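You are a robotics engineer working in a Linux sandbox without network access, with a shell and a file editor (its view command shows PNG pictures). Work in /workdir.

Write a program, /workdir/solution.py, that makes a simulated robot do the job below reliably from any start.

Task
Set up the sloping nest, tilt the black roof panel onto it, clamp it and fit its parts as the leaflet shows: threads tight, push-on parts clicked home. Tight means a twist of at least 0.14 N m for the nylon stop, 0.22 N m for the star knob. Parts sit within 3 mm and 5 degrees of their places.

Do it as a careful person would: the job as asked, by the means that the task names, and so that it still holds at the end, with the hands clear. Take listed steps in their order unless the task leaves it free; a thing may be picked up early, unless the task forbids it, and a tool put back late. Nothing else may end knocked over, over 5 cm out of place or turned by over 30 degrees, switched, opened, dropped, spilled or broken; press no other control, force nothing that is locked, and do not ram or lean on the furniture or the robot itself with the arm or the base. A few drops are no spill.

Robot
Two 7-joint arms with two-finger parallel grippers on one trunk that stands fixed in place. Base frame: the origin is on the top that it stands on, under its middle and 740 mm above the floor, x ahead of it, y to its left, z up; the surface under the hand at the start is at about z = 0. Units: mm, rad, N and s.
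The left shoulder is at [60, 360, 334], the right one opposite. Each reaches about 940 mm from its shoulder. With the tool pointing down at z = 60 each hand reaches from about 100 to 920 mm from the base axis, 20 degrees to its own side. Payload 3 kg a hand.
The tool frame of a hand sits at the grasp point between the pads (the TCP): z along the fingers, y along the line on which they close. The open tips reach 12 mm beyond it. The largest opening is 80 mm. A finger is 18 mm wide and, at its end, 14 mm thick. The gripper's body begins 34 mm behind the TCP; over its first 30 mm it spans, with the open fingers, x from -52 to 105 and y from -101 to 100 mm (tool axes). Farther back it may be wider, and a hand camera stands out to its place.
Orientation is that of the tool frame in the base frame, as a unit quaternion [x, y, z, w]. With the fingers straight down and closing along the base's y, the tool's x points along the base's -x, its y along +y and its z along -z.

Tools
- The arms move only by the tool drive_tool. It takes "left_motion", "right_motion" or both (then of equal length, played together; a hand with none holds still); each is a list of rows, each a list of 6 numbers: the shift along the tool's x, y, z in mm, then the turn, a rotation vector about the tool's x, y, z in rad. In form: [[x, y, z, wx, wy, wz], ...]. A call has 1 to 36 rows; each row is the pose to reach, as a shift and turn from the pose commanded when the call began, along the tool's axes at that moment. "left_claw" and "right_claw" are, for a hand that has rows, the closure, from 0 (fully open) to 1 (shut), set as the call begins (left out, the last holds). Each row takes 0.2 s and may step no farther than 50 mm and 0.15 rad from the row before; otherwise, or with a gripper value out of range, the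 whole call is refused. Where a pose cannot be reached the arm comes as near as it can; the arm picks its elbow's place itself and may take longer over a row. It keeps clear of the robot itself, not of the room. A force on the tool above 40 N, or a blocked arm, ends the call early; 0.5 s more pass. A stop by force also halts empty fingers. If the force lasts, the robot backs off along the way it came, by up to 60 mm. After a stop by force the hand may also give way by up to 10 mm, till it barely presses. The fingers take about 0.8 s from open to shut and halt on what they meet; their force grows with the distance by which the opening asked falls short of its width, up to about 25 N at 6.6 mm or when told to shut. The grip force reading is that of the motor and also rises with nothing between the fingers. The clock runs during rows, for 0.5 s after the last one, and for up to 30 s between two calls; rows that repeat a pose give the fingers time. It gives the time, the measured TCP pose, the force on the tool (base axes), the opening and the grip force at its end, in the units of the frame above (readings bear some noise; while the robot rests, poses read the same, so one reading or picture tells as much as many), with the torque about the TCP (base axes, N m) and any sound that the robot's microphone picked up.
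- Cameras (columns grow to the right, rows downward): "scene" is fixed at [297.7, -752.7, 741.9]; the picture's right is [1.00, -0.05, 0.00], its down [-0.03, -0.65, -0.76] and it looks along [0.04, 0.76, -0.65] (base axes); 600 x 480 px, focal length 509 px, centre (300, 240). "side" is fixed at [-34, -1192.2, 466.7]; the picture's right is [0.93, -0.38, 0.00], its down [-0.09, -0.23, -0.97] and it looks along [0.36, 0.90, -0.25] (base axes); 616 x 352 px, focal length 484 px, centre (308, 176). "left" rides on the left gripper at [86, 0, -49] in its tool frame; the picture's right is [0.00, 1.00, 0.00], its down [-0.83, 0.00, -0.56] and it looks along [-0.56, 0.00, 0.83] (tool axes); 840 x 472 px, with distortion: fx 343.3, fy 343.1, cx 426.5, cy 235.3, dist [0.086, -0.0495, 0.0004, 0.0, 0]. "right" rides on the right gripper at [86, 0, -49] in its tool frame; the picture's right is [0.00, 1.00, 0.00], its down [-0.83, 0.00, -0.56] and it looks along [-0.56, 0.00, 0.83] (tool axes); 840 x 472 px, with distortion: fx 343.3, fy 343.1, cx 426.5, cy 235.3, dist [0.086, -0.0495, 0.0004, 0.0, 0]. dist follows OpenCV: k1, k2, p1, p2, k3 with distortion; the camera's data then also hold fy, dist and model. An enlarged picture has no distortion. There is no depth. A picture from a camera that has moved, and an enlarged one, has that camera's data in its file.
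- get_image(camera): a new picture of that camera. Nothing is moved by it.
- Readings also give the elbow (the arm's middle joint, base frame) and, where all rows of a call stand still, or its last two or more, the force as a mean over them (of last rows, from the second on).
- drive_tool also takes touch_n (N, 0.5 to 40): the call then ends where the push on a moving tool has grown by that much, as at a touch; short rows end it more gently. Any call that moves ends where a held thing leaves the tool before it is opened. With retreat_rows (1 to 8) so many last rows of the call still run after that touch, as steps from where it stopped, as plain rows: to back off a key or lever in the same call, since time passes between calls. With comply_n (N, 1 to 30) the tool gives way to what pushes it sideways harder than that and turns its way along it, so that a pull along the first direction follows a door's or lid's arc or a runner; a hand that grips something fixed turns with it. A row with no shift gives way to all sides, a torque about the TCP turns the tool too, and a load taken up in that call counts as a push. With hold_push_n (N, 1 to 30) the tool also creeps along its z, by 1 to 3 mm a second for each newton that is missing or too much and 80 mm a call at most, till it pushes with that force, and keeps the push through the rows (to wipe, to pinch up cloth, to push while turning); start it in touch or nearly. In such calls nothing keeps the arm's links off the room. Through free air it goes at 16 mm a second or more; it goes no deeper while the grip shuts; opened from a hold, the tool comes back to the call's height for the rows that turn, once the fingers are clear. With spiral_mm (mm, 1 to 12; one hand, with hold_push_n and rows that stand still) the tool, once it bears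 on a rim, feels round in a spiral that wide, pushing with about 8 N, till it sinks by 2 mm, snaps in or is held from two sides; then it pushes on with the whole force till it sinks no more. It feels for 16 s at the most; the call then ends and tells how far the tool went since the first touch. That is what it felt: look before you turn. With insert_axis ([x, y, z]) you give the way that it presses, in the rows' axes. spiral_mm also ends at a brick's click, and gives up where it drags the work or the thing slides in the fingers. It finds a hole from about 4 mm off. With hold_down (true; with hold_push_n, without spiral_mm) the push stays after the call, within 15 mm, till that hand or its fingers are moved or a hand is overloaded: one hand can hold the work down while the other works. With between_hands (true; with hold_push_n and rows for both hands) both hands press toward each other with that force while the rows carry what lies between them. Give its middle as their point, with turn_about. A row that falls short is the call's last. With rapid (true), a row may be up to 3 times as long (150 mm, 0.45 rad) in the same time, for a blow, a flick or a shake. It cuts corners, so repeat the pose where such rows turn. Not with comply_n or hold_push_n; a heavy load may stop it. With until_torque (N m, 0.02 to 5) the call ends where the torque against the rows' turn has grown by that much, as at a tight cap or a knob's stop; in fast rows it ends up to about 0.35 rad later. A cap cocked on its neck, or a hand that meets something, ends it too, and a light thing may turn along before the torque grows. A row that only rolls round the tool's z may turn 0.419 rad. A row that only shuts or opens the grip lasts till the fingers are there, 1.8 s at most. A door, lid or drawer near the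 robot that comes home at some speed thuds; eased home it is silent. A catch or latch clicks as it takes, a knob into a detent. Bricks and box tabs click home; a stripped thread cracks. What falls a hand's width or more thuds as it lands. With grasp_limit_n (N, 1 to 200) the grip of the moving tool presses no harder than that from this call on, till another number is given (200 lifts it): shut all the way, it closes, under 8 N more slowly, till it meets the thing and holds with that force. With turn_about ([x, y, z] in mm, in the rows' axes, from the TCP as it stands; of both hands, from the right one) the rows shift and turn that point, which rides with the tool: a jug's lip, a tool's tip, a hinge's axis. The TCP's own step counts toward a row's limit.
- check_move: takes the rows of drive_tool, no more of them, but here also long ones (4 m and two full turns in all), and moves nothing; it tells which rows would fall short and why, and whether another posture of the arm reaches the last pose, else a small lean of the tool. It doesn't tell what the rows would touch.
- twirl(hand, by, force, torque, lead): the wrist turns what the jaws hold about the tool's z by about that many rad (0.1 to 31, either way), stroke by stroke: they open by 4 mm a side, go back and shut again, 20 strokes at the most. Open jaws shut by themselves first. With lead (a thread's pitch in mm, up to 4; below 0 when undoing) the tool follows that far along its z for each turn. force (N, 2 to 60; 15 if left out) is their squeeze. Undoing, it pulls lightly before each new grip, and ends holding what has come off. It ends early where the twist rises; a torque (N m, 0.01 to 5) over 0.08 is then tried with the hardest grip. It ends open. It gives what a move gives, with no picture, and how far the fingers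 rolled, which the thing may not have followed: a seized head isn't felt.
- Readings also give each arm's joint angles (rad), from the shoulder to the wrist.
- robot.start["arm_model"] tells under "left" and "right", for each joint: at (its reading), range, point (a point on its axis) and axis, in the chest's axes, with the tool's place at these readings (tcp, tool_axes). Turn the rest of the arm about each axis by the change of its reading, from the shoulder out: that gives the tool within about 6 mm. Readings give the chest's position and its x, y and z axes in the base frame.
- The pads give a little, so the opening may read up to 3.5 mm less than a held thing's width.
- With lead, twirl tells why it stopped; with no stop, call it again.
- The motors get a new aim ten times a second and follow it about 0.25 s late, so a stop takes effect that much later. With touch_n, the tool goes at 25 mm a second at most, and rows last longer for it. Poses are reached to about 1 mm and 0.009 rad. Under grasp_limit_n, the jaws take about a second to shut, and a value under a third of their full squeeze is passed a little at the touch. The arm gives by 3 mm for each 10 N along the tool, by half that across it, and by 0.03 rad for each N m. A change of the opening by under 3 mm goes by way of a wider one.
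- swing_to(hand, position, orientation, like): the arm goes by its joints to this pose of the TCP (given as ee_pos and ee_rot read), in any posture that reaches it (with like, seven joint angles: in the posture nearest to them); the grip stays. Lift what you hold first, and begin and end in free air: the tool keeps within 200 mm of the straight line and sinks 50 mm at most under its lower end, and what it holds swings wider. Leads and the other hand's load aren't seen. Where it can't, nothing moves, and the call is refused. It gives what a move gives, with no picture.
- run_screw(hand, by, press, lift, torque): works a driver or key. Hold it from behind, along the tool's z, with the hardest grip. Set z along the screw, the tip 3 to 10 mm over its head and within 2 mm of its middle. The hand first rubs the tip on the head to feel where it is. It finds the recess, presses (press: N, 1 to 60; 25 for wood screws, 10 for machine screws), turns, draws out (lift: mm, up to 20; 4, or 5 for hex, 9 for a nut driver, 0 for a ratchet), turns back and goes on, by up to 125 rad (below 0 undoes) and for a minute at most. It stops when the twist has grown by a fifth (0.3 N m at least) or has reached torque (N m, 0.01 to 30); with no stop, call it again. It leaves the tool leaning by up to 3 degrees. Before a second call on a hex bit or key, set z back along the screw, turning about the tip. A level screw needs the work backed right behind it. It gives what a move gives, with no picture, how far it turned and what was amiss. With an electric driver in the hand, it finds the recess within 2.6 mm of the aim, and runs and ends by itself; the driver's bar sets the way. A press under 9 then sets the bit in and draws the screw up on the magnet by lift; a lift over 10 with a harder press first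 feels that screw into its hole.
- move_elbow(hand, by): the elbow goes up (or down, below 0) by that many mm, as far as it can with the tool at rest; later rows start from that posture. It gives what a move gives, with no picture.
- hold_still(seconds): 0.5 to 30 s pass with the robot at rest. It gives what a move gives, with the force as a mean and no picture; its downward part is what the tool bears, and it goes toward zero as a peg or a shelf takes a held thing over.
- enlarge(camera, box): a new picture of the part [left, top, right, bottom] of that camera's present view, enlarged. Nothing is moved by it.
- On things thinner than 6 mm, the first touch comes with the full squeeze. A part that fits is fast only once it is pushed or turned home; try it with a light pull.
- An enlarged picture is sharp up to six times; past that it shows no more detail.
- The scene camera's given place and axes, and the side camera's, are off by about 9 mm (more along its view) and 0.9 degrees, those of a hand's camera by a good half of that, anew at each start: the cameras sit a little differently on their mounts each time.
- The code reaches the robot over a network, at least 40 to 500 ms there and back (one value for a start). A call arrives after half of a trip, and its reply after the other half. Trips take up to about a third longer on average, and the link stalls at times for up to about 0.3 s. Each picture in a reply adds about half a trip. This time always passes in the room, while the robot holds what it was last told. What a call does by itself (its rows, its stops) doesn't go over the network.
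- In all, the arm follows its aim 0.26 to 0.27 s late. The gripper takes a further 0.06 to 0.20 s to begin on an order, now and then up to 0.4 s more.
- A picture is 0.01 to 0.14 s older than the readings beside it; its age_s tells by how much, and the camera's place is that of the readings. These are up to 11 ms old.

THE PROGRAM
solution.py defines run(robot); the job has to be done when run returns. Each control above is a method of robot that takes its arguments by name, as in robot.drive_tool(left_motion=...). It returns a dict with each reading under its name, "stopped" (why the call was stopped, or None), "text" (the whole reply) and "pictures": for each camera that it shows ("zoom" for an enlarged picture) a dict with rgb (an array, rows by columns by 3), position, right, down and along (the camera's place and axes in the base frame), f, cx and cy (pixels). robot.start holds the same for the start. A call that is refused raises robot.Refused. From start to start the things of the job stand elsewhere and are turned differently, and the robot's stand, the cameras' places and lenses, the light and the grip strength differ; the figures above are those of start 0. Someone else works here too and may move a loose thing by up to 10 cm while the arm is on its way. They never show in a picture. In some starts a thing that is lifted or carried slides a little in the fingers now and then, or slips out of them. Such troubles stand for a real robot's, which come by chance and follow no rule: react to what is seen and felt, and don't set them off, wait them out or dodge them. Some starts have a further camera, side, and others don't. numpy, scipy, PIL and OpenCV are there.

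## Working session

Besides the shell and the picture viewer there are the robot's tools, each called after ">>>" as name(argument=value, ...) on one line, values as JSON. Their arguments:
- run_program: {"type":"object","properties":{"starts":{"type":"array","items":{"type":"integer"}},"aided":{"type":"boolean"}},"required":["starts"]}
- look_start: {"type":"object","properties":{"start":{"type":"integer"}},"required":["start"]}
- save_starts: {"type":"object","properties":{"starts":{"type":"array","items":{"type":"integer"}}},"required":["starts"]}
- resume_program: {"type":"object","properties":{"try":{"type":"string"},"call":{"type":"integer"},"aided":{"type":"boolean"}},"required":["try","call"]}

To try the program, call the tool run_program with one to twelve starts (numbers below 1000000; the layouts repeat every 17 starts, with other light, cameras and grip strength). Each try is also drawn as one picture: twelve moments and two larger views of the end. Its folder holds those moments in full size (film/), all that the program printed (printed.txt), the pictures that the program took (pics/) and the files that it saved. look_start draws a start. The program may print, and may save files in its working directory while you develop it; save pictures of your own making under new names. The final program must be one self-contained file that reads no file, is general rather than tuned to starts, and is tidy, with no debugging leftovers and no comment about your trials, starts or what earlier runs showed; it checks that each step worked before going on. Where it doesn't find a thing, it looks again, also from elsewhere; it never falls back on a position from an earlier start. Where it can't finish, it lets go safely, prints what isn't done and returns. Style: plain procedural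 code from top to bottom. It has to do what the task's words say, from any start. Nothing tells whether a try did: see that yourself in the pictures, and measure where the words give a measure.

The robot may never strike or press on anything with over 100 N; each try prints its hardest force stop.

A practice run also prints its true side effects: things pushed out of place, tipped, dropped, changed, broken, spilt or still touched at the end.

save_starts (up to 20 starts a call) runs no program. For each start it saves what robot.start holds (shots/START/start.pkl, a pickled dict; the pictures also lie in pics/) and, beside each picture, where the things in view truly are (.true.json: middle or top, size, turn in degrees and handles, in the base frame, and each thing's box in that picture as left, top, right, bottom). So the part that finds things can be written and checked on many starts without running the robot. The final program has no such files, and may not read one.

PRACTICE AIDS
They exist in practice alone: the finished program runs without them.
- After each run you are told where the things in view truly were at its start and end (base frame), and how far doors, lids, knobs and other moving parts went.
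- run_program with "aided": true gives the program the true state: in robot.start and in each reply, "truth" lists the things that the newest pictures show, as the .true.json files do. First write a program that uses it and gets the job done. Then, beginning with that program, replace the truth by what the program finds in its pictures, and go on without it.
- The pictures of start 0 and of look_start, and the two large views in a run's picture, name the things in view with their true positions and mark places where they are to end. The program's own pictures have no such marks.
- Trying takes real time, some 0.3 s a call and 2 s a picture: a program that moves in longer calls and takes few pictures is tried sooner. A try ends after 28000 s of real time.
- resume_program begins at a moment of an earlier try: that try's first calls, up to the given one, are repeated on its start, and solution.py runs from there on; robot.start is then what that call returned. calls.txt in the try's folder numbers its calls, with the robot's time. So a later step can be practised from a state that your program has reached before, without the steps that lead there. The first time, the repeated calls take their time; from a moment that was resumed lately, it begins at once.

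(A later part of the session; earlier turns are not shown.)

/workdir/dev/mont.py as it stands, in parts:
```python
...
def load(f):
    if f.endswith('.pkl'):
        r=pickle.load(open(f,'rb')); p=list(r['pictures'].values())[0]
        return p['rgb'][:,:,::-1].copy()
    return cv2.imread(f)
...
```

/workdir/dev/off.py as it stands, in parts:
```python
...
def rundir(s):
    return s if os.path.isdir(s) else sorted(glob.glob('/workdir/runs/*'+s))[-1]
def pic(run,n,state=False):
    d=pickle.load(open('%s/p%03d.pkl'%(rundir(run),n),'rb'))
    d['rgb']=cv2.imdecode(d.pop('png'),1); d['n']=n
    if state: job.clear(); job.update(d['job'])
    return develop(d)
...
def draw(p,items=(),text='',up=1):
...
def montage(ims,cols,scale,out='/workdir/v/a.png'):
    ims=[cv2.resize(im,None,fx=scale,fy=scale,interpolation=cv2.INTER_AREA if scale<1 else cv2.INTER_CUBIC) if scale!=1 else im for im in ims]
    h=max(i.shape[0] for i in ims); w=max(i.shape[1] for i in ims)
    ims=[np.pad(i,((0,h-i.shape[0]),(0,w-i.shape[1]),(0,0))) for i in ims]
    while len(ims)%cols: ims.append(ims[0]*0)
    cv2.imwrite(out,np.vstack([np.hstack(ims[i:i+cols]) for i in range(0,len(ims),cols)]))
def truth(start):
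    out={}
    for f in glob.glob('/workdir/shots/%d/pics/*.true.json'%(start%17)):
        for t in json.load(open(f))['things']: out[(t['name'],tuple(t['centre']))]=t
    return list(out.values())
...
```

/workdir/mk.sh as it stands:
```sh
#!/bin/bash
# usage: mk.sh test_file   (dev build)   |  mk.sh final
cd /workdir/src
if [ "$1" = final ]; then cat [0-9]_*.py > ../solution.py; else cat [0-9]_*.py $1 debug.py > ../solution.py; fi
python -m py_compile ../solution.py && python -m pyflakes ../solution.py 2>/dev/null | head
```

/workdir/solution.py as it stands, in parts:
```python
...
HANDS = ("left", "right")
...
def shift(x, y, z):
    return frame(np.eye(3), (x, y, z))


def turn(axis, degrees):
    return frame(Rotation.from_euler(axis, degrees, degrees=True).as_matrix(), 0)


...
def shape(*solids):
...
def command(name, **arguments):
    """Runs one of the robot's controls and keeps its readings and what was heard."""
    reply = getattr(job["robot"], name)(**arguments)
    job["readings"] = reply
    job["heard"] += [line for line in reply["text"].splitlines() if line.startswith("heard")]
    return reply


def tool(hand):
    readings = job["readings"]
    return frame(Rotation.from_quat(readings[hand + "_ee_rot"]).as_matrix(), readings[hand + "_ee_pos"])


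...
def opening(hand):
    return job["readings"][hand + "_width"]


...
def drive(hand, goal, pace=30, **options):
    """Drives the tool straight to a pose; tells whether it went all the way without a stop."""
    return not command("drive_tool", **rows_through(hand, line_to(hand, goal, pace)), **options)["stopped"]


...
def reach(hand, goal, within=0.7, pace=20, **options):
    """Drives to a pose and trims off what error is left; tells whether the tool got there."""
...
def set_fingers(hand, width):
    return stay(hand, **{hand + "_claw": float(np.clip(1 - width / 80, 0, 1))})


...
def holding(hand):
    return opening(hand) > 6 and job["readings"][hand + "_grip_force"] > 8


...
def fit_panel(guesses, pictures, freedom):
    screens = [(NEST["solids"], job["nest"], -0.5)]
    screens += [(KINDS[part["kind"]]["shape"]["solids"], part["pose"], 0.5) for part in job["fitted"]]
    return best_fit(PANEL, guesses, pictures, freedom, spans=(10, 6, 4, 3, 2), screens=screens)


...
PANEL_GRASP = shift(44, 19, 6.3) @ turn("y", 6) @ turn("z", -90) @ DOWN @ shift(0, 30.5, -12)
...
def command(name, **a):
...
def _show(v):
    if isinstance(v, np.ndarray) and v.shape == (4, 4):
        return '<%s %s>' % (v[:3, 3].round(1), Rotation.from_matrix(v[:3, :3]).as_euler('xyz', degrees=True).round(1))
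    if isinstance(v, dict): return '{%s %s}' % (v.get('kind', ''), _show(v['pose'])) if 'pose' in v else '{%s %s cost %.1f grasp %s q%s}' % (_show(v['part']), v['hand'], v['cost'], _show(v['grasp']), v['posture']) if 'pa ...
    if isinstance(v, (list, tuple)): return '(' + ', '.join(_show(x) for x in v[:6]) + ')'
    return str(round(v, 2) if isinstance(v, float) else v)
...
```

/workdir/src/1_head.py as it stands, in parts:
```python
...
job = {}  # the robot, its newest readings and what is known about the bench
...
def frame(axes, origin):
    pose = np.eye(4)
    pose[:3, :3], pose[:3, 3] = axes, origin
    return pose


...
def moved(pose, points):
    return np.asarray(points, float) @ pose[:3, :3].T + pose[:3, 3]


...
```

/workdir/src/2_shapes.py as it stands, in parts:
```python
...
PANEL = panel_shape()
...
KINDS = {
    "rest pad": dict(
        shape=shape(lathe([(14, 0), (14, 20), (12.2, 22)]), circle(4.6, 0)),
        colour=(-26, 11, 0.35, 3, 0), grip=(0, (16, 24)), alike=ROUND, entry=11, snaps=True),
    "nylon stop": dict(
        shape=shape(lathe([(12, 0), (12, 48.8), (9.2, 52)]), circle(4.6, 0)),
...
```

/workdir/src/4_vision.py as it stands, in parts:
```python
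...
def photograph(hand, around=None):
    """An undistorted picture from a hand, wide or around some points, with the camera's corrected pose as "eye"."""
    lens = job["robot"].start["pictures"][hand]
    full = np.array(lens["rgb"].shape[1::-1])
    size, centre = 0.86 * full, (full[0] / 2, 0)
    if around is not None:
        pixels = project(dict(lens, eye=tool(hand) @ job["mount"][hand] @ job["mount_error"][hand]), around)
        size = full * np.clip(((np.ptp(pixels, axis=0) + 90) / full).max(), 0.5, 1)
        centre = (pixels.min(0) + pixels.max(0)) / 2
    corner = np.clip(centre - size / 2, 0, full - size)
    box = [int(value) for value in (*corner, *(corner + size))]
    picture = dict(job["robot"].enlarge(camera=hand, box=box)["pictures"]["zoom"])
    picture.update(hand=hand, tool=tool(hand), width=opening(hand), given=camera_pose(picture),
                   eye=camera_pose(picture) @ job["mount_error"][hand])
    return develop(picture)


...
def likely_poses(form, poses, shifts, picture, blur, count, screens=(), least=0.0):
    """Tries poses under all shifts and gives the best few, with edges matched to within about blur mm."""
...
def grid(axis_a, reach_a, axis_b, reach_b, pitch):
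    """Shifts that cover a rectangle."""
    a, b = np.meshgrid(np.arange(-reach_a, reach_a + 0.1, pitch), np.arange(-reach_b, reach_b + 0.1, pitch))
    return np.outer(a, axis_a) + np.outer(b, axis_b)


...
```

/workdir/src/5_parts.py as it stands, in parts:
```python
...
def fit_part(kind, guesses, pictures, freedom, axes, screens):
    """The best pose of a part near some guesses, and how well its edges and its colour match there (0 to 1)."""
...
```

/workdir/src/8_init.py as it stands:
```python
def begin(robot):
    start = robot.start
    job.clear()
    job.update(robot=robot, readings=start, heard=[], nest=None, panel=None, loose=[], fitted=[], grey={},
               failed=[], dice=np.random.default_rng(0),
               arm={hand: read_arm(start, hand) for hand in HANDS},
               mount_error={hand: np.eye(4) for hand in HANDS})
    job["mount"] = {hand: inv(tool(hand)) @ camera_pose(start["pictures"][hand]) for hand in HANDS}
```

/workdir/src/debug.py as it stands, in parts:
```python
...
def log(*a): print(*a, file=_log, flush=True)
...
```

```bash
cd /workdir && for s in 1 3; do grep "place_panel/drive\|place_panel/set_f\|panel touch" runs/014_start$s/log.txt | sed -n 2,7p | cut -c1-190; done; grep -h "in hand" runs/014_start*/log.txt | grep -v panel | tr -s ' ' | sed 's/in hand//' | paste - - - ; cat > /tmp/x.py <<'EOF'
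exec(open('/workdir/dev/off.py').read().split("if __name__")[0])
ims=[]
for n in (36,37,38):
    p=pic('014_start1',n,True); ims.append(draw(p))
p=pic('014_start0',38,True); ims.append(draw(p,[(PANEL,job['panel'])]))
montage(ims,2,0.7)
EOF
python /tmp/x.py
```

```text
389 770.9 place_panel/drive l {'touch_n': 2.5} [326.1 629.9  49.4] F [ 0.1  0.5 -0.3] M [ 0.   -0.01 -0.03] w 71.1 0.2 ['stopped in row 12 (left hand): the force on the tool changed by as mu
   panel touch <[-0.  -0.5  0.6] [ 0.   0.1 -0.3]>
390 772.7 place_panel/set_fingers/stay l {'left_claw': 1.0} [326.2 630.   50.2] F [-2.5  0.5 -3.1] M [ 0.3  -0.16  0.04] w 61.1 31.5 
391 774.4 place_panel/drive l  [326.3 630.3  63.6] F [0.2 1.4 5. ] M [-0.4   0.09 -0.03] w 61.1 31.2 
392 776.8 place_panel/drive l  [371.9 676.  125.2] F [0.4 1.6 6. ] M [-0.45  0.1   0.01] w 61.1 30.7 
393 781.7 place_panel/drive l  [422.2 638.6 215.7] F [ 0.7 -0.1 -0.2] M [ 0.01 -0.   -0.01] w 0.0 23.9 ['heard: thud', 'stopped in row 22 (left hand): the held thing left the tool; the comma
302 648.4 place_panel/drive l {'touch_n': 2.5} [374.2 580.1  49.6] F [-0.4 -1.1  0.3] M [ 0.03  0.01 -0.03] w 70.8 0.1 ['stopped in row 13 (left hand): the force on the tool changed by as mu
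   panel touch <[ 1.7 -0.5  0.1] [-0.1 -0.2 -0.3]>
303 650.3 place_panel/set_fingers/stay l {'left_claw': 1.0} [374.4 580.4  50.3] F [-0.1 -1.9 -3.6] M [0.03 0.11 0.07] w 60.8 23.1 
304 652.0 place_panel/drive l  [375.2 580.3  63.4] F [ 0.1 -0.1  5.7] M [-0.41  0.09 -0.01] w 61.1 22.4 
305 654.8 place_panel/drive l  [425.5 625.1 123.7] F [-0.8  0.7  5.7] M [-0.42  0.1   0.02] w 61.1 22.8 
306 659.5 place_panel/drive l  [470.  591.5 211.8] F [ 0.1 -0.  -0.4] M [-0.03  0.02 -0.02] w 0.3 18.0 ['heard: thud', 'stopped in row 20 (left hand): the held thing left the tool; the comma
  <[ 1.9 -1. -1. ] [-0.1 -0.5 0. ]>	  <[ 2.1 0.6 -2.6] [ 0.1 -0.3 0. ]>	  <[1.4 0.9 0.2] [ 0.1 -0.5 0. ]>
  <[ 2.5 -0. -3.4] [ 0. -0.1 0. ]>	  <[-0.3 0.4 0.5] [1.8 0.9 0. ]>	  <[-0.2 0.4 0.5] [-0.2 2.2 -0. ]>
  <[-0.1 1.9 -3.3] [ 3.3 0. -0. ]>	  <[-0. -1. -0.2] [-0.4 0.1 0. ]>	  <[-0.5 0.1 0.9] [ 0.2 0.5 -0. ]>
  <[ 0.4 0.6 -1.1] [ 0.5 -0.6 0. ]>	  <[0.7 1.9 0.2] [-0.1 0. -0. ]>	  <[ 0.3 -1.3 -0.5] [-0.8 -0.4 0. ]>
  <[ 0.1 0.7 -0.8] [ 0.9 -0.2 0.1]>	  <[-0.6 -0.4 -1.1] [1.1 0.2 0.3]>	  <[ 1.6 -1. 1.2] [-0.9 -0.9 0. ]>
  <[-0.2 0.3 -1.6] [-2.6 -0.6 0. ]>	  <[ 0.3 0.6 -0.4] [3.8 0. 0. ]>	  <[-0.2 -1.7 -1.1] [-0.2 0.1 0.1]>
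  <[ 2. -0.4 -0.3] [-0. -0.5 -0. ]>	  <[ 1.1 -0.1 -1.4] [ 0.1 -0.7 0. ]>	  <[ 0.1 -1.2 -1.2] [-0.4 0.2 0. ]>
  <[-2. 1.2 -1.3] [0.4 0.4 0. ]>	  <[-3.3 -0.9 12.1] [ 0.6 -2.3 -0. ]>	  <[0.6 0. 0.4] [ 0. -1.9 -0. ]>
  <[ 0.2 -0.9 -4.7] [0.1 0.2 0.1]>	  <[ 0.1 0.6 -1.4] [1. 0. 0.]>	  <[ 0. -0.4 -0.2] [ 0. -0.2 0. ]>
  <[ 0.7 -0.6 -0.4] [-0.4 -0.6 -0.1]>	  <[ 0.9 -0.1 0.1] [ 0.1 -1. -0. ]>	  <[0.4 0.6 0.5] [ 0.6 -0. -0. ]>
  <[-0.2 0.9 -0.4] [0.4 0.2 0. ]>	  <[ 0.1 -0.7 -1.2] [-1.1 0.1 0. ]>	  <[-0. 0.3 0.8] [0.5 0.1 0. ]>
  <[-0.3 1.5 0.1] [0.6 0.2 0. ]>	  <[-0.3 0. -0.5] [-0.8 -0. -0.4]>	  <[ 0.4 1.5 -0.1] [3.2 0. 0.1]>
  <[ 0.7 -0.2 -1. ] [ 0. -0.6 0. ]>	  <[ 0.1 0.3 -0.9] [-0. 0.3 -0. ]>	  <[-0.5 0.1 -0.7] [0.1 0.2 0. ]>
  <[ 0.5 -0.2 0.4] [ 0. 0.6 -0. ]>	  <[-1. -0.4 -0.1] [ 1.2 -4.5 -0. ]>	  <[-0.4 -0.7 1.6] [ 0.2 -0.4 0. ]>
  <[-0. 0.8 -1.9] [ 1.1 0. -0. ]>	  <[ 0.6 2.7 -0.1] [1. 0. 0.1]>	  <[-0.4 0. -0.5] [-0.2 0.4 0. ]>
  <[-0.7 0.9 0.3] [ 0.5 -0. -0. ]>	  <[-1.3 -0.2 -1.1] [ 0.4 0.5 -0. ]>	  <[1.1 2.3 0.7] [ 1.5 -0.9 -0. ]>
  <[-0.3 1.1 -1.2] [ 1.3 -0.2 0. ]>	  <[ 0.3 1.7 -1.3] [ 0.6 0.3 -0.1]>	  <[-0.2 0.1 2.8] [ 2.5 -1.6 -0. ]>
  <[0.5 0.4 0. ] [ 0. -0.1 -0. ]>	  <[ 0.2 0.4 -1.3] [-0.6 -0. 0.2]>	  <[-0.1 -1.5 -1.1] [-0.1 0.2 -0. ]>
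```

View /workdir/v/a.png

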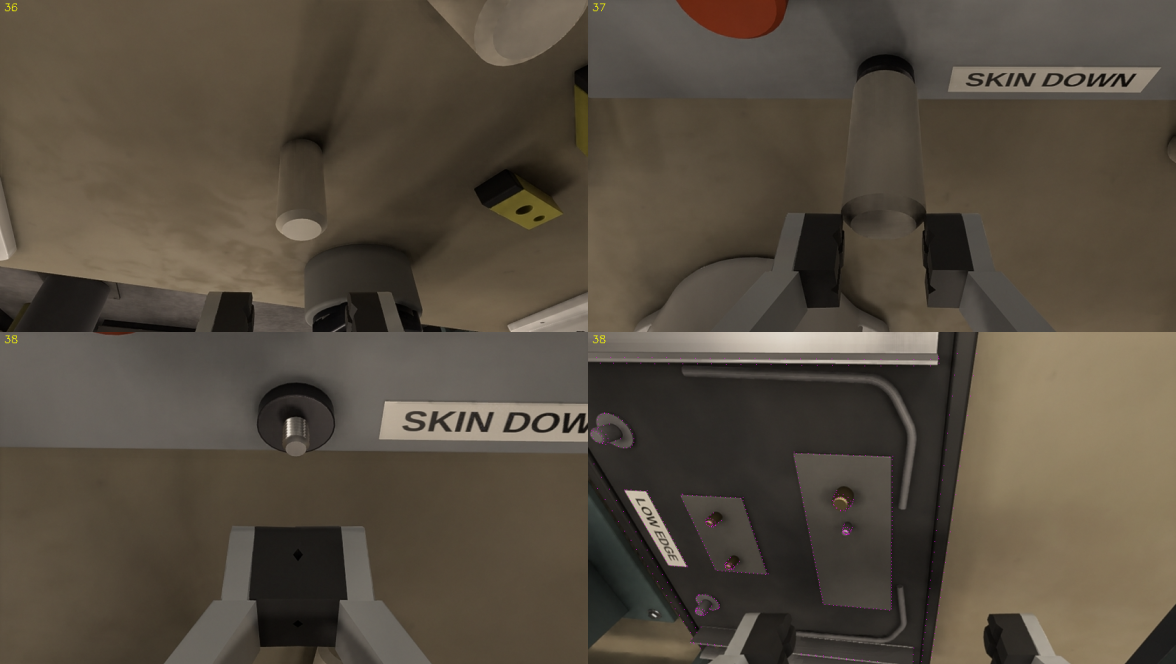

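```bash
cd /workdir && for r in 005 006 008 009; do echo "== $r"; sed -n '/panel/,$p' runs/${r}_start0/printed.txt | cut -c1-200 | head -0; done; cut -c1-190 runs/009_start0/printed.txt | tail -42; echo; cut -c1-190 runs/008_start0/printed.txt | tail -30
```

```text
== 005
== 006
== 008
== 009
<[430.   50.3 112.5] [  0.  -30.    0.1]> <[-0.1 -0.8 -5.4] [-0.3 -0.3 -0. ]> <[0.1 4.5 3.3] [0.5 0.3 0.2]> 19.3

[ 1.2  -0.16 -0.64] F0.1 | 6,19,200: g25.4 w61.2 M[0.41, 0.1] | M[0.33, 0.14] | [-1.   0.4 -0.1] F-0.4 | 6,19,18: g15.2 w61.4 M[0.19, 0.06] | M[-0.05, 0.02] | [-1.   -0.21 -4.05] F5.3 | 6,19
```

```bash
cd /workdir && sed -n 292,296p runs/014_start0/calls.txt; python - <<'EOF'
import json
for t in json.load(open('/workdir/shots/0/pics/000_scene.true.json'))['things']:
    if 'panel' in t['name']: print(t)
EOF
cat > mkr.sh <<'EOF'
#!/bin/bash
# usage: mkr.sh test_file run picture_number   (dev build that resumes with the job's state at that picture)
cd /workdir && ./mk.sh $1 && python - "$2" "$3" <<'PY'
import sys,pickle,base64,zlib
d=pickle.load(open('runs/%s/p%03d.pkl'%(sys.argv[1],int(sys.argv[2])),'rb'))
j={k:v for k,v in d['job'].items()}
st=pickle.load(open('shots/0/start.pkl','rb'))
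open('solution.py','a').write('''
def restore(robot):
    import base64,zlib
    job.update(pickle.loads(zlib.decompress(base64.b64decode(%r)))); job['robot']=robot; _n[1]=%d
    command('hold_still',seconds=0.5)
'''%(base64.b64encode(zlib.compress(pickle.dumps(j))),d['call']))
print('resume at call',d['call'],d['stack'])
PY
EOF
chmod +x mkr.sh
python - <<'EOF'
s=open('/workdir/src/4_vision.py').read()
s=s.replace('''    lens = job["robot"].start["pictures"][hand]
    full = np.array(lens["rgb"].shape[1::-1])
''','''    lens = job["lens"][hand]
    full = np.array(lens["size"])
''')
open('/workdir/src/4_vision.py','w').write(s)
s=open('/workdir/src/8_init.py').read()
s=s.rstrip('\n')+'''
    job["lens"] = {hand: dict(f=picture["f"], cx=picture["cx"], cy=picture["cy"], size=picture["rgb"].shape[1::-1])
                   for hand, picture in start["pictures"].items()}


'''
open('/workdir/src/8_init.py','w').write(s)
EOF
cat > src/t_x.py <<'EOF'
TRACE=[]
def run(robot):
    restore(robot); job['lens']={h:dict(f=343,cx=426,cy=235,size=(840,472)) for h in HANDS}
    hand='left'; start=job['panel']; grasp=PANEL_GRASP
    def see(tag,g):
        pose,sup=fit_panel([tool(hand)@inv(g)],[photograph(hand)],(3,3,3,3,3,3))
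        print(tag,job['readings']['time_s'],_show(inv(pose)@tool(hand)),round(sup,2),opening(hand)); return inv(pose)@tool(hand)
    reach(hand, start @ grasp @ shift(0, 0, -15), 0.7)
    drive(hand, start @ grasp @ shift(0, 0, 2), 1.5, touch_n=2.5)
    g=see('touch',grasp)
    set_fingers(hand,0); g=see('shut',g)
    drive(hand, shift(0, 0, 12) @ start @ grasp, 3)
    for k in range(8):
        g=see('up',g); command('hold_still',seconds=1.5)
        if not holding(hand): return
    drive(hand, shift(30, 30, 70) @ start @ grasp, 10); g=see('high',g)
    for a in (30,60,90):
        drive(hand, shift(30, 30, 70) @ start @ turn('z',-a)@ grasp, 18); g=see('yaw',g)
    for a in (15,30):
        drive(hand, shift(30, 30, 70+a) @ start @ turn('z',-90)@turn('y',-a)@ grasp, 18); g=see('tilt',g)
EOF
./mkr.sh t_x.py 014_start0 38
```

```text
292 592.5 s swing_to
293 593.7 s drive_tool
294 593.8 s enlarge
295 595.1 s drive_tool
296 596.0 s drive_tool
{'name': 'black roof panel', 'centre': [395.0, 405.0, 46.0], 'size': [320.0, 210.0, 21.0], 'yaw': 0.0, 'tilt': 0, 'foot_top_z': [35.0, 56.0], 'box': [254, 116, 374, 165]}
resume at call 294 place_panel
```

>>> resume_program(try="014_start0", call=294)

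```text
start 0: the program ran to its end; ended at 639 s after 38 calls; force stops 0; side effects: tn panel is still touched; picture: runs/015_start0/film.png
truly, at the start (base frame, mm): black roof panel middle [395.0, 405.0, 46.0], turned 0.0 degrees; clamp bar middle [194.0, -102.0, 7.0], turned -106.0 degrees; rail slider middle [413.0, -352.0, 18.0], turned -126.0 degrees; clamp bar middle [252.0, -316.0, 7.0], turned -80.0 degrees; rail slider middle [306.0, -306.0, 18.0], turned -101.0 degrees; rest pad middle [161.0, 163.0, 11.0], turned -95.0 degrees; rest pad middle [295.0, 133.0, 11.0], turned -78.0 degrees; rest pad middle [216.0, 150.0, 11.0], turned -64.0 degrees; rest pad middle [211.0, 50.0, 11.0], turned -63.0 degrees; nylon stop middle [205.0, -38.0, 26.0], turned -115.0 degrees; nylon stop middle [272.0, -118.0, 26.0], turned -94.0 degrees; star knob middle [319.0, -200.0, 15.0], turned -109.0 degrees; rail buffer middle [508.0, -207.0, 17.0], turned -67.0 degrees; drain spout middle [444.0, -216.0, 17.0], turned -80.0 degrees; star knob middle [206.0, -175.0, 15.0], turned -117.0 degrees; rail buffer middle [312.0, -256.0, 17.0], turned -61.0 degrees
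truly, at the end (base frame, mm): black roof panel middle [424.0, 439.0, 137.0], turned -85.0 degrees; clamp bar middle [194.0, -102.0, 7.0], turned -106.0 degrees; rail slider middle [413.0, -352.0, 18.0], turned -126.0 degrees; clamp bar middle [252.0, -316.0, 7.0], turned -80.0 degrees; rail slider middle [306.0, -306.0, 18.0], turned -101.0 degrees; rest pad middle [473.0, -60.0, 157.0], turned -36.0 degrees; rest pad middle [369.0, -60.0, 97.0], turned 13.0 degrees; rest pad middle [473.0, 160.0, 157.0], turned 18.0 degrees; rest pad middle [369.0, 160.0, 97.0], turned -66.0 degrees; nylon stop middle [312.0, 120.0, 81.0], turned -104.0 degrees; nylon stop middle [312.0, -20.0, 81.0], turned -141.0 degrees; star knob middle [319.0, -200.0, 15.0], turned -109.0 degrees; rail buffer middle [508.0, -207.0, 17.0], turned -67.0 degrees; drain spout middle [444.0, -216.0, 17.0], turned -80.0 degrees; star knob middle [206.0, -175.0, 15.0], turned -117.0 degrees; rail buffer middle [312.0, -256.0, 17.0], turned -61.0 degrees
touch 601.9 <[75.  18.6 14.4] [-174.1   -0.2   90.1]> 0.77 71.6
shut 603.9 <[75.9 18.6 15.8] [-174.7    0.3   90.2]> 0.78 61.3
up 605.7 <[75.6 18.6 15.4] [-174.7    0.    90.1]> 0.8 61.3
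up 607.9 <[75.6 18.6 15.6] [-174.7    0.    90.1]> 0.8 61.3
up 610.2 <[75.6 18.6 15.4] [-174.7   -0.    90.1]> 0.81 61.3
up 612.5 <[75.6 18.6 15.4] [-174.7    0.    90.1]> 0.8 61.3
up 614.8 <[75.6 18.5 15.3] [-174.6   -0.    90.1]> 0.78 61.3
up 617.0 <[75.6 18.5 15.4] [-174.6   -0.    90.1]> 0.8 61.3
up 619.3 <[75.6 18.6 15.5] [-174.6   -0.    90.1]> 0.8 61.3
up 621.6 <[75.6 18.5 15.4] [-174.6   -0.    90.1]> 0.79 61.3
high 626.1 <[75.9 18.7 15.5] [-174.7    0.1   90.1]> 0.8 61.3
yaw 628.9 <[75.7 18.5 15.5] [-174.6    0.2   90. ]> 0.82 61.3
yaw 631.9 <[75.3 18.2 16. ] [-175.6    2.1   89.7]> 0.28 61.3
yaw 634.7 <[75.9 17.7 14.5] [-174.7    2.6   89.3]> 0.25 61.3
tilt 636.6 <[75.2 17.8 15. ] [-175.2    2.2   89.2]> 0.25 61.3
tilt 639.2 <[75.3 17.9 14.1] [-174.5    1.3   88.9]> 0.25 61.3
```

```bash
cd /workdir && cat >> dev/off.py <<'EOF'
EOF
python - <<'EOF'
s=open('/workdir/dev/off.py').read()
s=s.replace("def truth(start):","""def parse(t):
    v=[float(x) for x in re.findall(r'-?\\d+\\.?\\d*',re.search(r'<.*?>',t).group(0))]
    return frame(Rotation.from_euler('xyz',v[3:6],degrees=True).as_matrix(),v[:3])
def truth(start):""")
open('/workdir/dev/off.py','w').write(s)
EOF
cat > dev/t12.py <<'EOF'
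exec(open('/workdir/dev/off.py').read().split("if __name__")[0])
def cases(runs):
    for run in runs:
        L=open(rundir(run)+'/log.txt').read().split('\n')
        for i,l in enumerate(L):
            if '= plan_' in l and '{{' in l: kind=re.search(r'{{(.*?) <',l).group(1); grasp=parse(l.split('grasp')[1])
            if 'PIC' in l and 'in_hand' in l: yield run,int(l.split()[2]),kind,grasp
#MAIN
out={}; ims=[]
for run,n,kind,grasp in cases(sys.argv[1:]):
    p=pic(run,n,True); now=p['tool']; form=KINDS[kind]['shape']; exp=now@inv(grasp)
    a,m0=fit_part(kind,[exp],[p],(0.3,0.2,0.3,0.1,0.5,0.1),now,[])
    poses=[now@turn('y',t)@inv(grasp) for t in range(-48,49,4)]
    g=likely_poses(form,poses,grid(now[:3,0],24,now[:3,2],24,1)+14*now[:3,2],p,0.7,4)
    b,m1=fit_part(kind,g,[p],(2,0.5,2,0.5,4,0.5),now,[])
    d=lambda x:(moved(inv(now)@x,form['middle'])-moved(inv(grasp),form['middle']))[[0,2]].round(1).tolist()
    out.setdefault(kind,[]).append('%.2f%s %.2f%s'%(m0,d(a),m1,d(b)))
    if m0<0.62: ims.append(draw(p,[(form,a),(form,b,'',(0,255,0))],kind+' %.2f %.2f'%(m0,m1))[:,170:670])
for k,v in out.items(): print(k,' | '.join(v).replace(', ',','))
montage(ims[:8],4,0.7)
EOF
python dev/t12.py 014_start0 014_start1 014_start3
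```

```text
rest pad 0.58[-0.1,-0.0] 0.90[-2.1,1.0] | 0.33[0.0,0.1] 0.92[-2.3,2.7] | 0.76[-0.4,-0.7] 0.95[-1.7,-0.2] | 0.39[0.0,-0.0] 1.00[-1.6,4.0] | 0.70[-0.3,-0.4] 0.91[-2.0,0.4] | 0.80[0.3,0.8] 0.96[-1.1,1.5] | 0.03[0.0,-0.0] 0.43[6.6,4.0] | 0.84[0.1,0.5] 0.93[-1.1,1.1] | 0.08[-0.0,-0.0] 0.95[-0.3,9.6] | 0.70[-0.0,0.2] 0.92[-2.3,1.4] | 0.85[0.2,0.5] 0.92[-0.6,1.0] | 0.75[0.2,0.4] 0.80[-0.3,0.9] | 0.85[0.3,0.7] 0.89[0.1,0.8] | 0.88[0.3,0.2] 0.92[0.9,-0.0]
nylon stop 1.00[-0.2,-0.2] 1.00[0.3,-0.4] | 0.76[-0.2,-0.1] 0.93[0.1,-0.2] | 0.20[-0.0,0.0] 0.89[4.6,34.9] | 1.00[-0.2,-0.3] 1.00[0.3,-0.5] | 0.51[-0.1,-0.1] 0.90[-3.3,0.4] | 0.92[-0.2,-0.2] 0.92[-0.6,-0.5]
clamp bar 0.52[-0.0,0.6] 0.96[-2.5,3.0] | 0.11[-0.3,-0.4] 0.83[-12.7,19.5] | 0.99[-0.4,-0.2] 0.99[-0.9,0.2] | 0.20[0.1,0.1] 0.99[-2.1,4.3] | 0.83[-0.0,0.3] 0.94[-1.2,1.0] | 0.84[0.1,0.7] 0.95[-1.1,1.7] | 0.11[-0.2,-0.3] 0.41[-15.7,2.8] | 0.78[-0.6,-0.9] 0.94[-14.5,7.1]
star knob 0.78[0.0,-0.4] 0.76[0.6,-0.7] | 0.79[0.4,0.9] 0.80[0.1,1.2] | 0.70[0.2,0.2] 0.72[0.5,0.0] | 0.68[0.4,0.4] 0.69[0.6,0.5] | 0.69[0.2,0.4] 0.69[0.3,0.4] | 0.67[0.2,-0.1] 0.75[0.8,-0.4]
rail buffer 0.77[-0.4,-0.6] 0.92[-1.9,0.2] | 0.81[0.0,0.0] 0.94[-1.1,0.6] | 0.71[-0.1,-0.1] 0.95[-0.7,0.1] | 0.89[-0.2,-0.3] 0.92[-0.6,-0.2] | 0.68[0.0,0.3] 0.97[-1.0,1.1] | 0.70[-0.2,-0.3] 0.95[-2.3,0.6]
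rail slider 0.84[-0.1,0.1] 0.94[-0.5,0.8] | 0.66[0.0,0.1] 0.90[-0.8,1.2] | 0.90[-0.0,0.2] 0.94[-0.6,0.6] | 0.79[-0.0,0.0] 0.91[-1.5,1.5] | 0.86[0.1,0.1] 0.93[-0.3,0.7] | 0.89[-0.2,-0.0] 0.93[-1.5,1.3]
drain spout 0.25[-0.1,-0.2] 0.87[-1.3,-1.3] | 0.65[0.3,0.8] 0.87[-0.6,1.8] | 0.85[-0.3,-0.6] 0.85[-0.3,-0.7] | 0.17[0.0,-0.0] 0.87[1.2,-2.8] | 0.78[-0.3,-0.2] 0.86[-1.1,0.1] | 0.17[0.1,0.1] 0.80[-1.5,-1.0] | 0.82[-0.1,0.1] 0.81[-0.5,0.3]
motor 0.11[-0.1,0.0] 0.55[1.6,2.2] | 0.59[-0.1,0.3] 0.61[-0.7,0.5] | 0.54[-0.5,0.4] 0.63[-0.6,1.0]
control box 0.65[-0.2,0.4] 0.94[-1.7,1.1] | 0.72[0.2,-0.5] 0.93[-1.2,1.2] | 0.75[-0.4,0.4] 0.95[-1.5,0.8]
```

View /workdir/v/a.png

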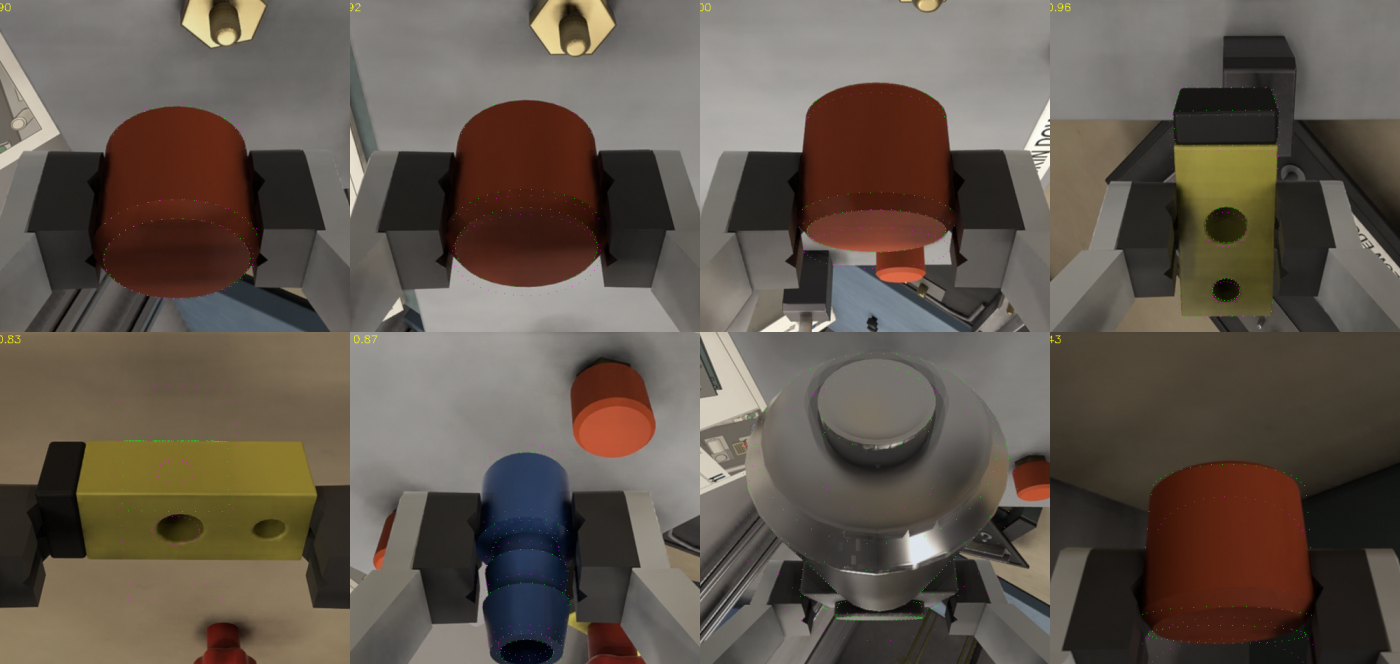

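```bash
cd /workdir && for s in 0 3; do grep -h " h touch\| h push\| h spiral" runs/014_start$s/log.txt | head -24 | tr -s ' ' | sed 's/\] \[.*//; s/ h //' | paste - - - - - -; done; L=$(grep -n "plan_strokes" runs/014_start3/log.txt | sed -n 3p | cut -d: -f1); sed -n "$((L-6)),$((L+14))p" runs/014_start3/log.txt | cut -c1-200; grep -c "h twirl" runs/014_start3/log.txt;  grep -h -A1 "rose to" runs/014_start[03]/log.txt | cut -c1-20,75-260; grep -h "CANNOT\|REFUSED\|out of reach" runs/014_start*/log.txt | cut -c1-250 | head -20
```

```text
touch <[ 0.5 -0. 8.1	push <[ 1.8 -1.1 -0.9	touch <[-0.4 0.3 9.5	push <[ 1.5 0.7 -0.2	touch <[0.5 0.5 7.2	push <[ 1.3 0.8 -0.6
touch <[-0.2 0. 9.4	push <[-0.1 -0.1 9.4	spiral <[ 2.9 0.3 -0.4	touch <[-0.1 -0.5 10. 	push <[0. 0.2 4.5	touch <[0.9 0.6 4.9
push <[0.9 0.6 4.9	touch <[ 0.5 0.5 -1.2	push <[ 0.6 1.8 -1.8	touch <[-0.2 0.1 13.2	push <[-0.1 0.1 13.2	spiral <[-0.4 -1. -2. 
touch <[-0.3 0.3 7.5	push <[-0.4 0.4 7.5	touch <[ 0. -0.2 9.3	push <[-0. 0.8 6.7	touch <[-1. -0.1 -1.6	push <[-0.6 1. -3.1
touch <[ 0.6 -0.1 -0.8	push <[ 0.6 -0.1 -0.8	touch <[-0.2 0.2 -0.5	push <[-0.2 0.3 -0.5	touch <[-0.8 0.4 7.2	push <[-1. 0.6 0.5
touch <[-0.1 0. 7. 	push <[-0.5 -0.2 -0.7	touch <[ 1.5 -0. 9.4	push <[2. 0.9 9.2	spiral <[-2.3 -0.9 3.7	touch <[0.2 0.2 9.8
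push <[-0.1 -0.9 5. 	touch <[ 0.6 1.4 -1.5	push <[ 0.6 1.6 -2.1	touch <[-0.3 0.7 13.3	push <[0.3 1.1 9. 	spiral <[-0.3 1.9 -1. 
touch <[-0.8 -0. 7.4	push <[-0.8 -0. 7.4	touch <[-0.5 0.4 7.8	push <[-0.5 0.4 7.8	touch <[-0.2 1. -1.5	push <[-0.1 1.4 -7.3
430 881.7 fit/insert/reach/drive r  [385.5 326.8 189.5] F [-0.4  0.5 -0.2] M [-0.   -0.02 -0.01] w 31.8 23.0 
431 883.5 fit/insert/drive r {'touch_n': 4} [388.8 325.4 183.3] F [-0.  -0.7 -0.9] M [-0.02  0.01  0.04] w 31.8 22.6 ['stopped in row 5 (right hand): the force on the tool changed by as much as was as
   h touch <[-0.8 -0.   7.4] [-0.1 -0.1  0. ]>
432 885.9 fit/insert/stay r {'hold_push_n': 10} [388.8 325.4 183.3] F [ 5.2 -0.3 -9.3] M [ 0.02  0.11 -0.03] w 31.8 22.8 
   h push <[-0.8 -0.   7.4] [-0.1 -0.2  0. ]>
433 887.6 fit/set_fingers/stay r {'right_claw': 0.48} [388.8 325.4 183.2] F [-0.1 -0.6 -0.2] M [-0.01 -0.    0.01] w 41.7 0.1 
  = plan_strokes (-30, 90) 0.0s
434 889.2 fit/tighten/reach/drive r  [392.  325.8 177.7] F [ 0.4 -0.1  0.2] M [-0.01 -0.05 -0.07] w 41.7 0.1 
435 890.2 fit/tighten/reach/drive r  [389.6 326.2 182.5] F [-0.1  0.2 -0.5] M [-0.02  0.03 -0.02] w 41.7 0.0 
436 898.2 fit/tighten r {'by': 2.09, 'force': 20, 'torque': 0.3, 'lead': 1.5} [389.1 326.  182.5] F [-0.6  0.1 -1.1] M [ 0.02 -0.02 -0.01] w 52.3 0.1 ['fingers rolled: 2.094', 'strokes: 2']
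   h twirl <[-0.3  0.   7. ] [  0.    0.  -90.4]>
437 900.6 fit/tighten/drive r  [390.3 324.9 182.5] F [0.8 0.  0.9] M [ 0.03 -0.01 -0.  ] w 52.3 0.1 
438 902.9 fit/tighten/reach/drive r  [388.9 326.1 182.5] F [ 0.4 -0.1  0.5] M [-0.02  0.04 -0.06] w 52.3 0.0 
439 911.2 fit/tighten r {'by': 2.09, 'force': 20, 'torque': 0.3, 'lead': 1.5} [389.2 325.9 181.6] F [-0.5  0.6  0.4] M [-0.01  0.02  0.02] w 52.3 0.1 ['fingers rolled: 2.094', 'strokes: 2']
   h twirl <[-0.6  0.   6.2] [  0.3   0.2 -90.2]>
440 913.6 fit/tighten/drive r  [390.4 326.1 182.5] F [-1.1 -0.7  0.3] M [-0.01  0.01  0.01] w 52.3 0.0 
441 916.1 fit/tighten/reach/drive r  [388.9 324.2 181.1] F [ 0.4  0.2 -0.8] M [ 0.06 -0.04  0.  ] w 52.3 0.1 
442 917.0 fit/tighten/reach/drive r  [390.1 326.3 181.8] F [-0.1  0.1  0.2] M [-0.03  0.01  0.01] w 52.3 0.2 
443 925.5 fit/tighten r {'by': 2.09, 'force': 20, 'torque': 0.3, 'lead': 1.5} [390.  326.1 181.5] F [-0.3  0.  -0.4] M [-0.02 -0.02  0.02] w 52.3 0.0 ['fingers rolled: 2.094', 'strokes: 2']
   h twirl <[-0.1  0.1  5.7] [ -0.1  -0.  -90.2]>
444 927.9 fit/tighten/drive r  [389.2 325.7 182.4] F [ 0.4  0.4 -0.1] M [-0.   -0.01  0.05] w 52.3 0.0 
56
226 417.3 fit/tighte.5} [311.6 120.   82.6] F [ 0.1 -0.2  0.1] M [ 0.03 -0.02  0.02] w 37.6 0.0 ['fingers rolled: 1.431', 'strokes: 3', 'stopped: the twist at the wrist rose to the torque asked for']
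   h twirl <[ 0.2 -0
--
287 584.2 fit/tighte.5} [311.8 -19.9  82.5] F [-0.3 -0.1 -0.7] M [-0.01 -0.01  0.04] w 37.2 0.1 ['fingers rolled: 1.431', 'strokes: 3', 'stopped: the twist at the wrist rose to the torque asked for']
   h twirl <[-0.3  0
--
520 1168.4 fit/tight1.5} [386.3 225.8 187.4] F [0.  0.6 0.9] M [-0.01  0.01  0.02] w 47.9 0.0 ['fingers rolled: 1.536', 'strokes: 4', 'stopped: the twist at the wrist rose to the torque asked for']
   h twirl <[-0.2 -0
--
614 1454.1 fit/tight1.5} [ 392.6 -125.3  176.7] F [-0.2 -0.3  0. ] M [-0.   -0.    0.02] w 48.7 0.1 ['fingers rolled: 0.192', 'strokes: 2', 'stopped: the twist at the wrist rose to the torque asked for']
   h twirl <[ 0.4 -0
--
231 461.2 fit/tighte.5} [311.  219.8  83.7] F [0.  0.2 0. ] M [-0.01  0.02 -0.02] w 37.3 0.0 ['fingers rolled: 1.431', 'strokes: 3', 'stopped: the twist at the wrist rose to the torque asked for']
   h twirl <[-0.5 -0
--
288 623.8 fit/tighte.5} [310.3  79.8  83.8] F [-0.2  0.2 -0.8] M [-0.02 -0.03  0.01] w 35.9 0.1 ['fingers rolled: 1.431', 'strokes: 3', 'stopped: the twist at the wrist rose to the torque asked for']
   h twirl <[-0.2 -0
--
512 1159.9 fit/tight1.5} [392.4 326.7 177. ] F [-0.6  0.6 -0.3] M [-0.01 -0.01 -0.01] w 52.3 0.0 ['fingers rolled: 0.192', 'strokes: 2', 'stopped: the twist at the wrist rose to the torque asked for']
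   h twirl <[-0.3  0
--
625 1482.4 fit/tight1.5} [393.1 -25.7 175.4] F [ 0.7 -0.7  0.5] M [-0.01  0.01  0.01] w 48.6 0.0 ['fingers rolled: 0.192', 'strokes: 2', 'stopped: the twist at the wrist rose to the torque asked for']
   h twirl <[-0.  -0
800 fit/carry/travel/swing swing_to REFUSED it found no way there; nothing moved [424.4   71.96 300.  ] [ 0.73 -0.05  0.03  2.51 -0.67 -0.06  1.12]
137 set_down/travel/swing/swing swing_to REFUSED it found no way there; nothing moved [694.2  197.67 492.24] [ 1.2  -0.09 -1.03  2.07 -1.21  0.09 -0.05]
324 591.6 fit/drive r  [251.5 269.6 110. ] F [-0.5 -0.5  0.5] M [-0.01 -0.    0.02] w 0.2 0.1 ['right hand out of reach, approached as far as the arm can: row 4 (row 4: the arm would meet the other arm; sho']
```

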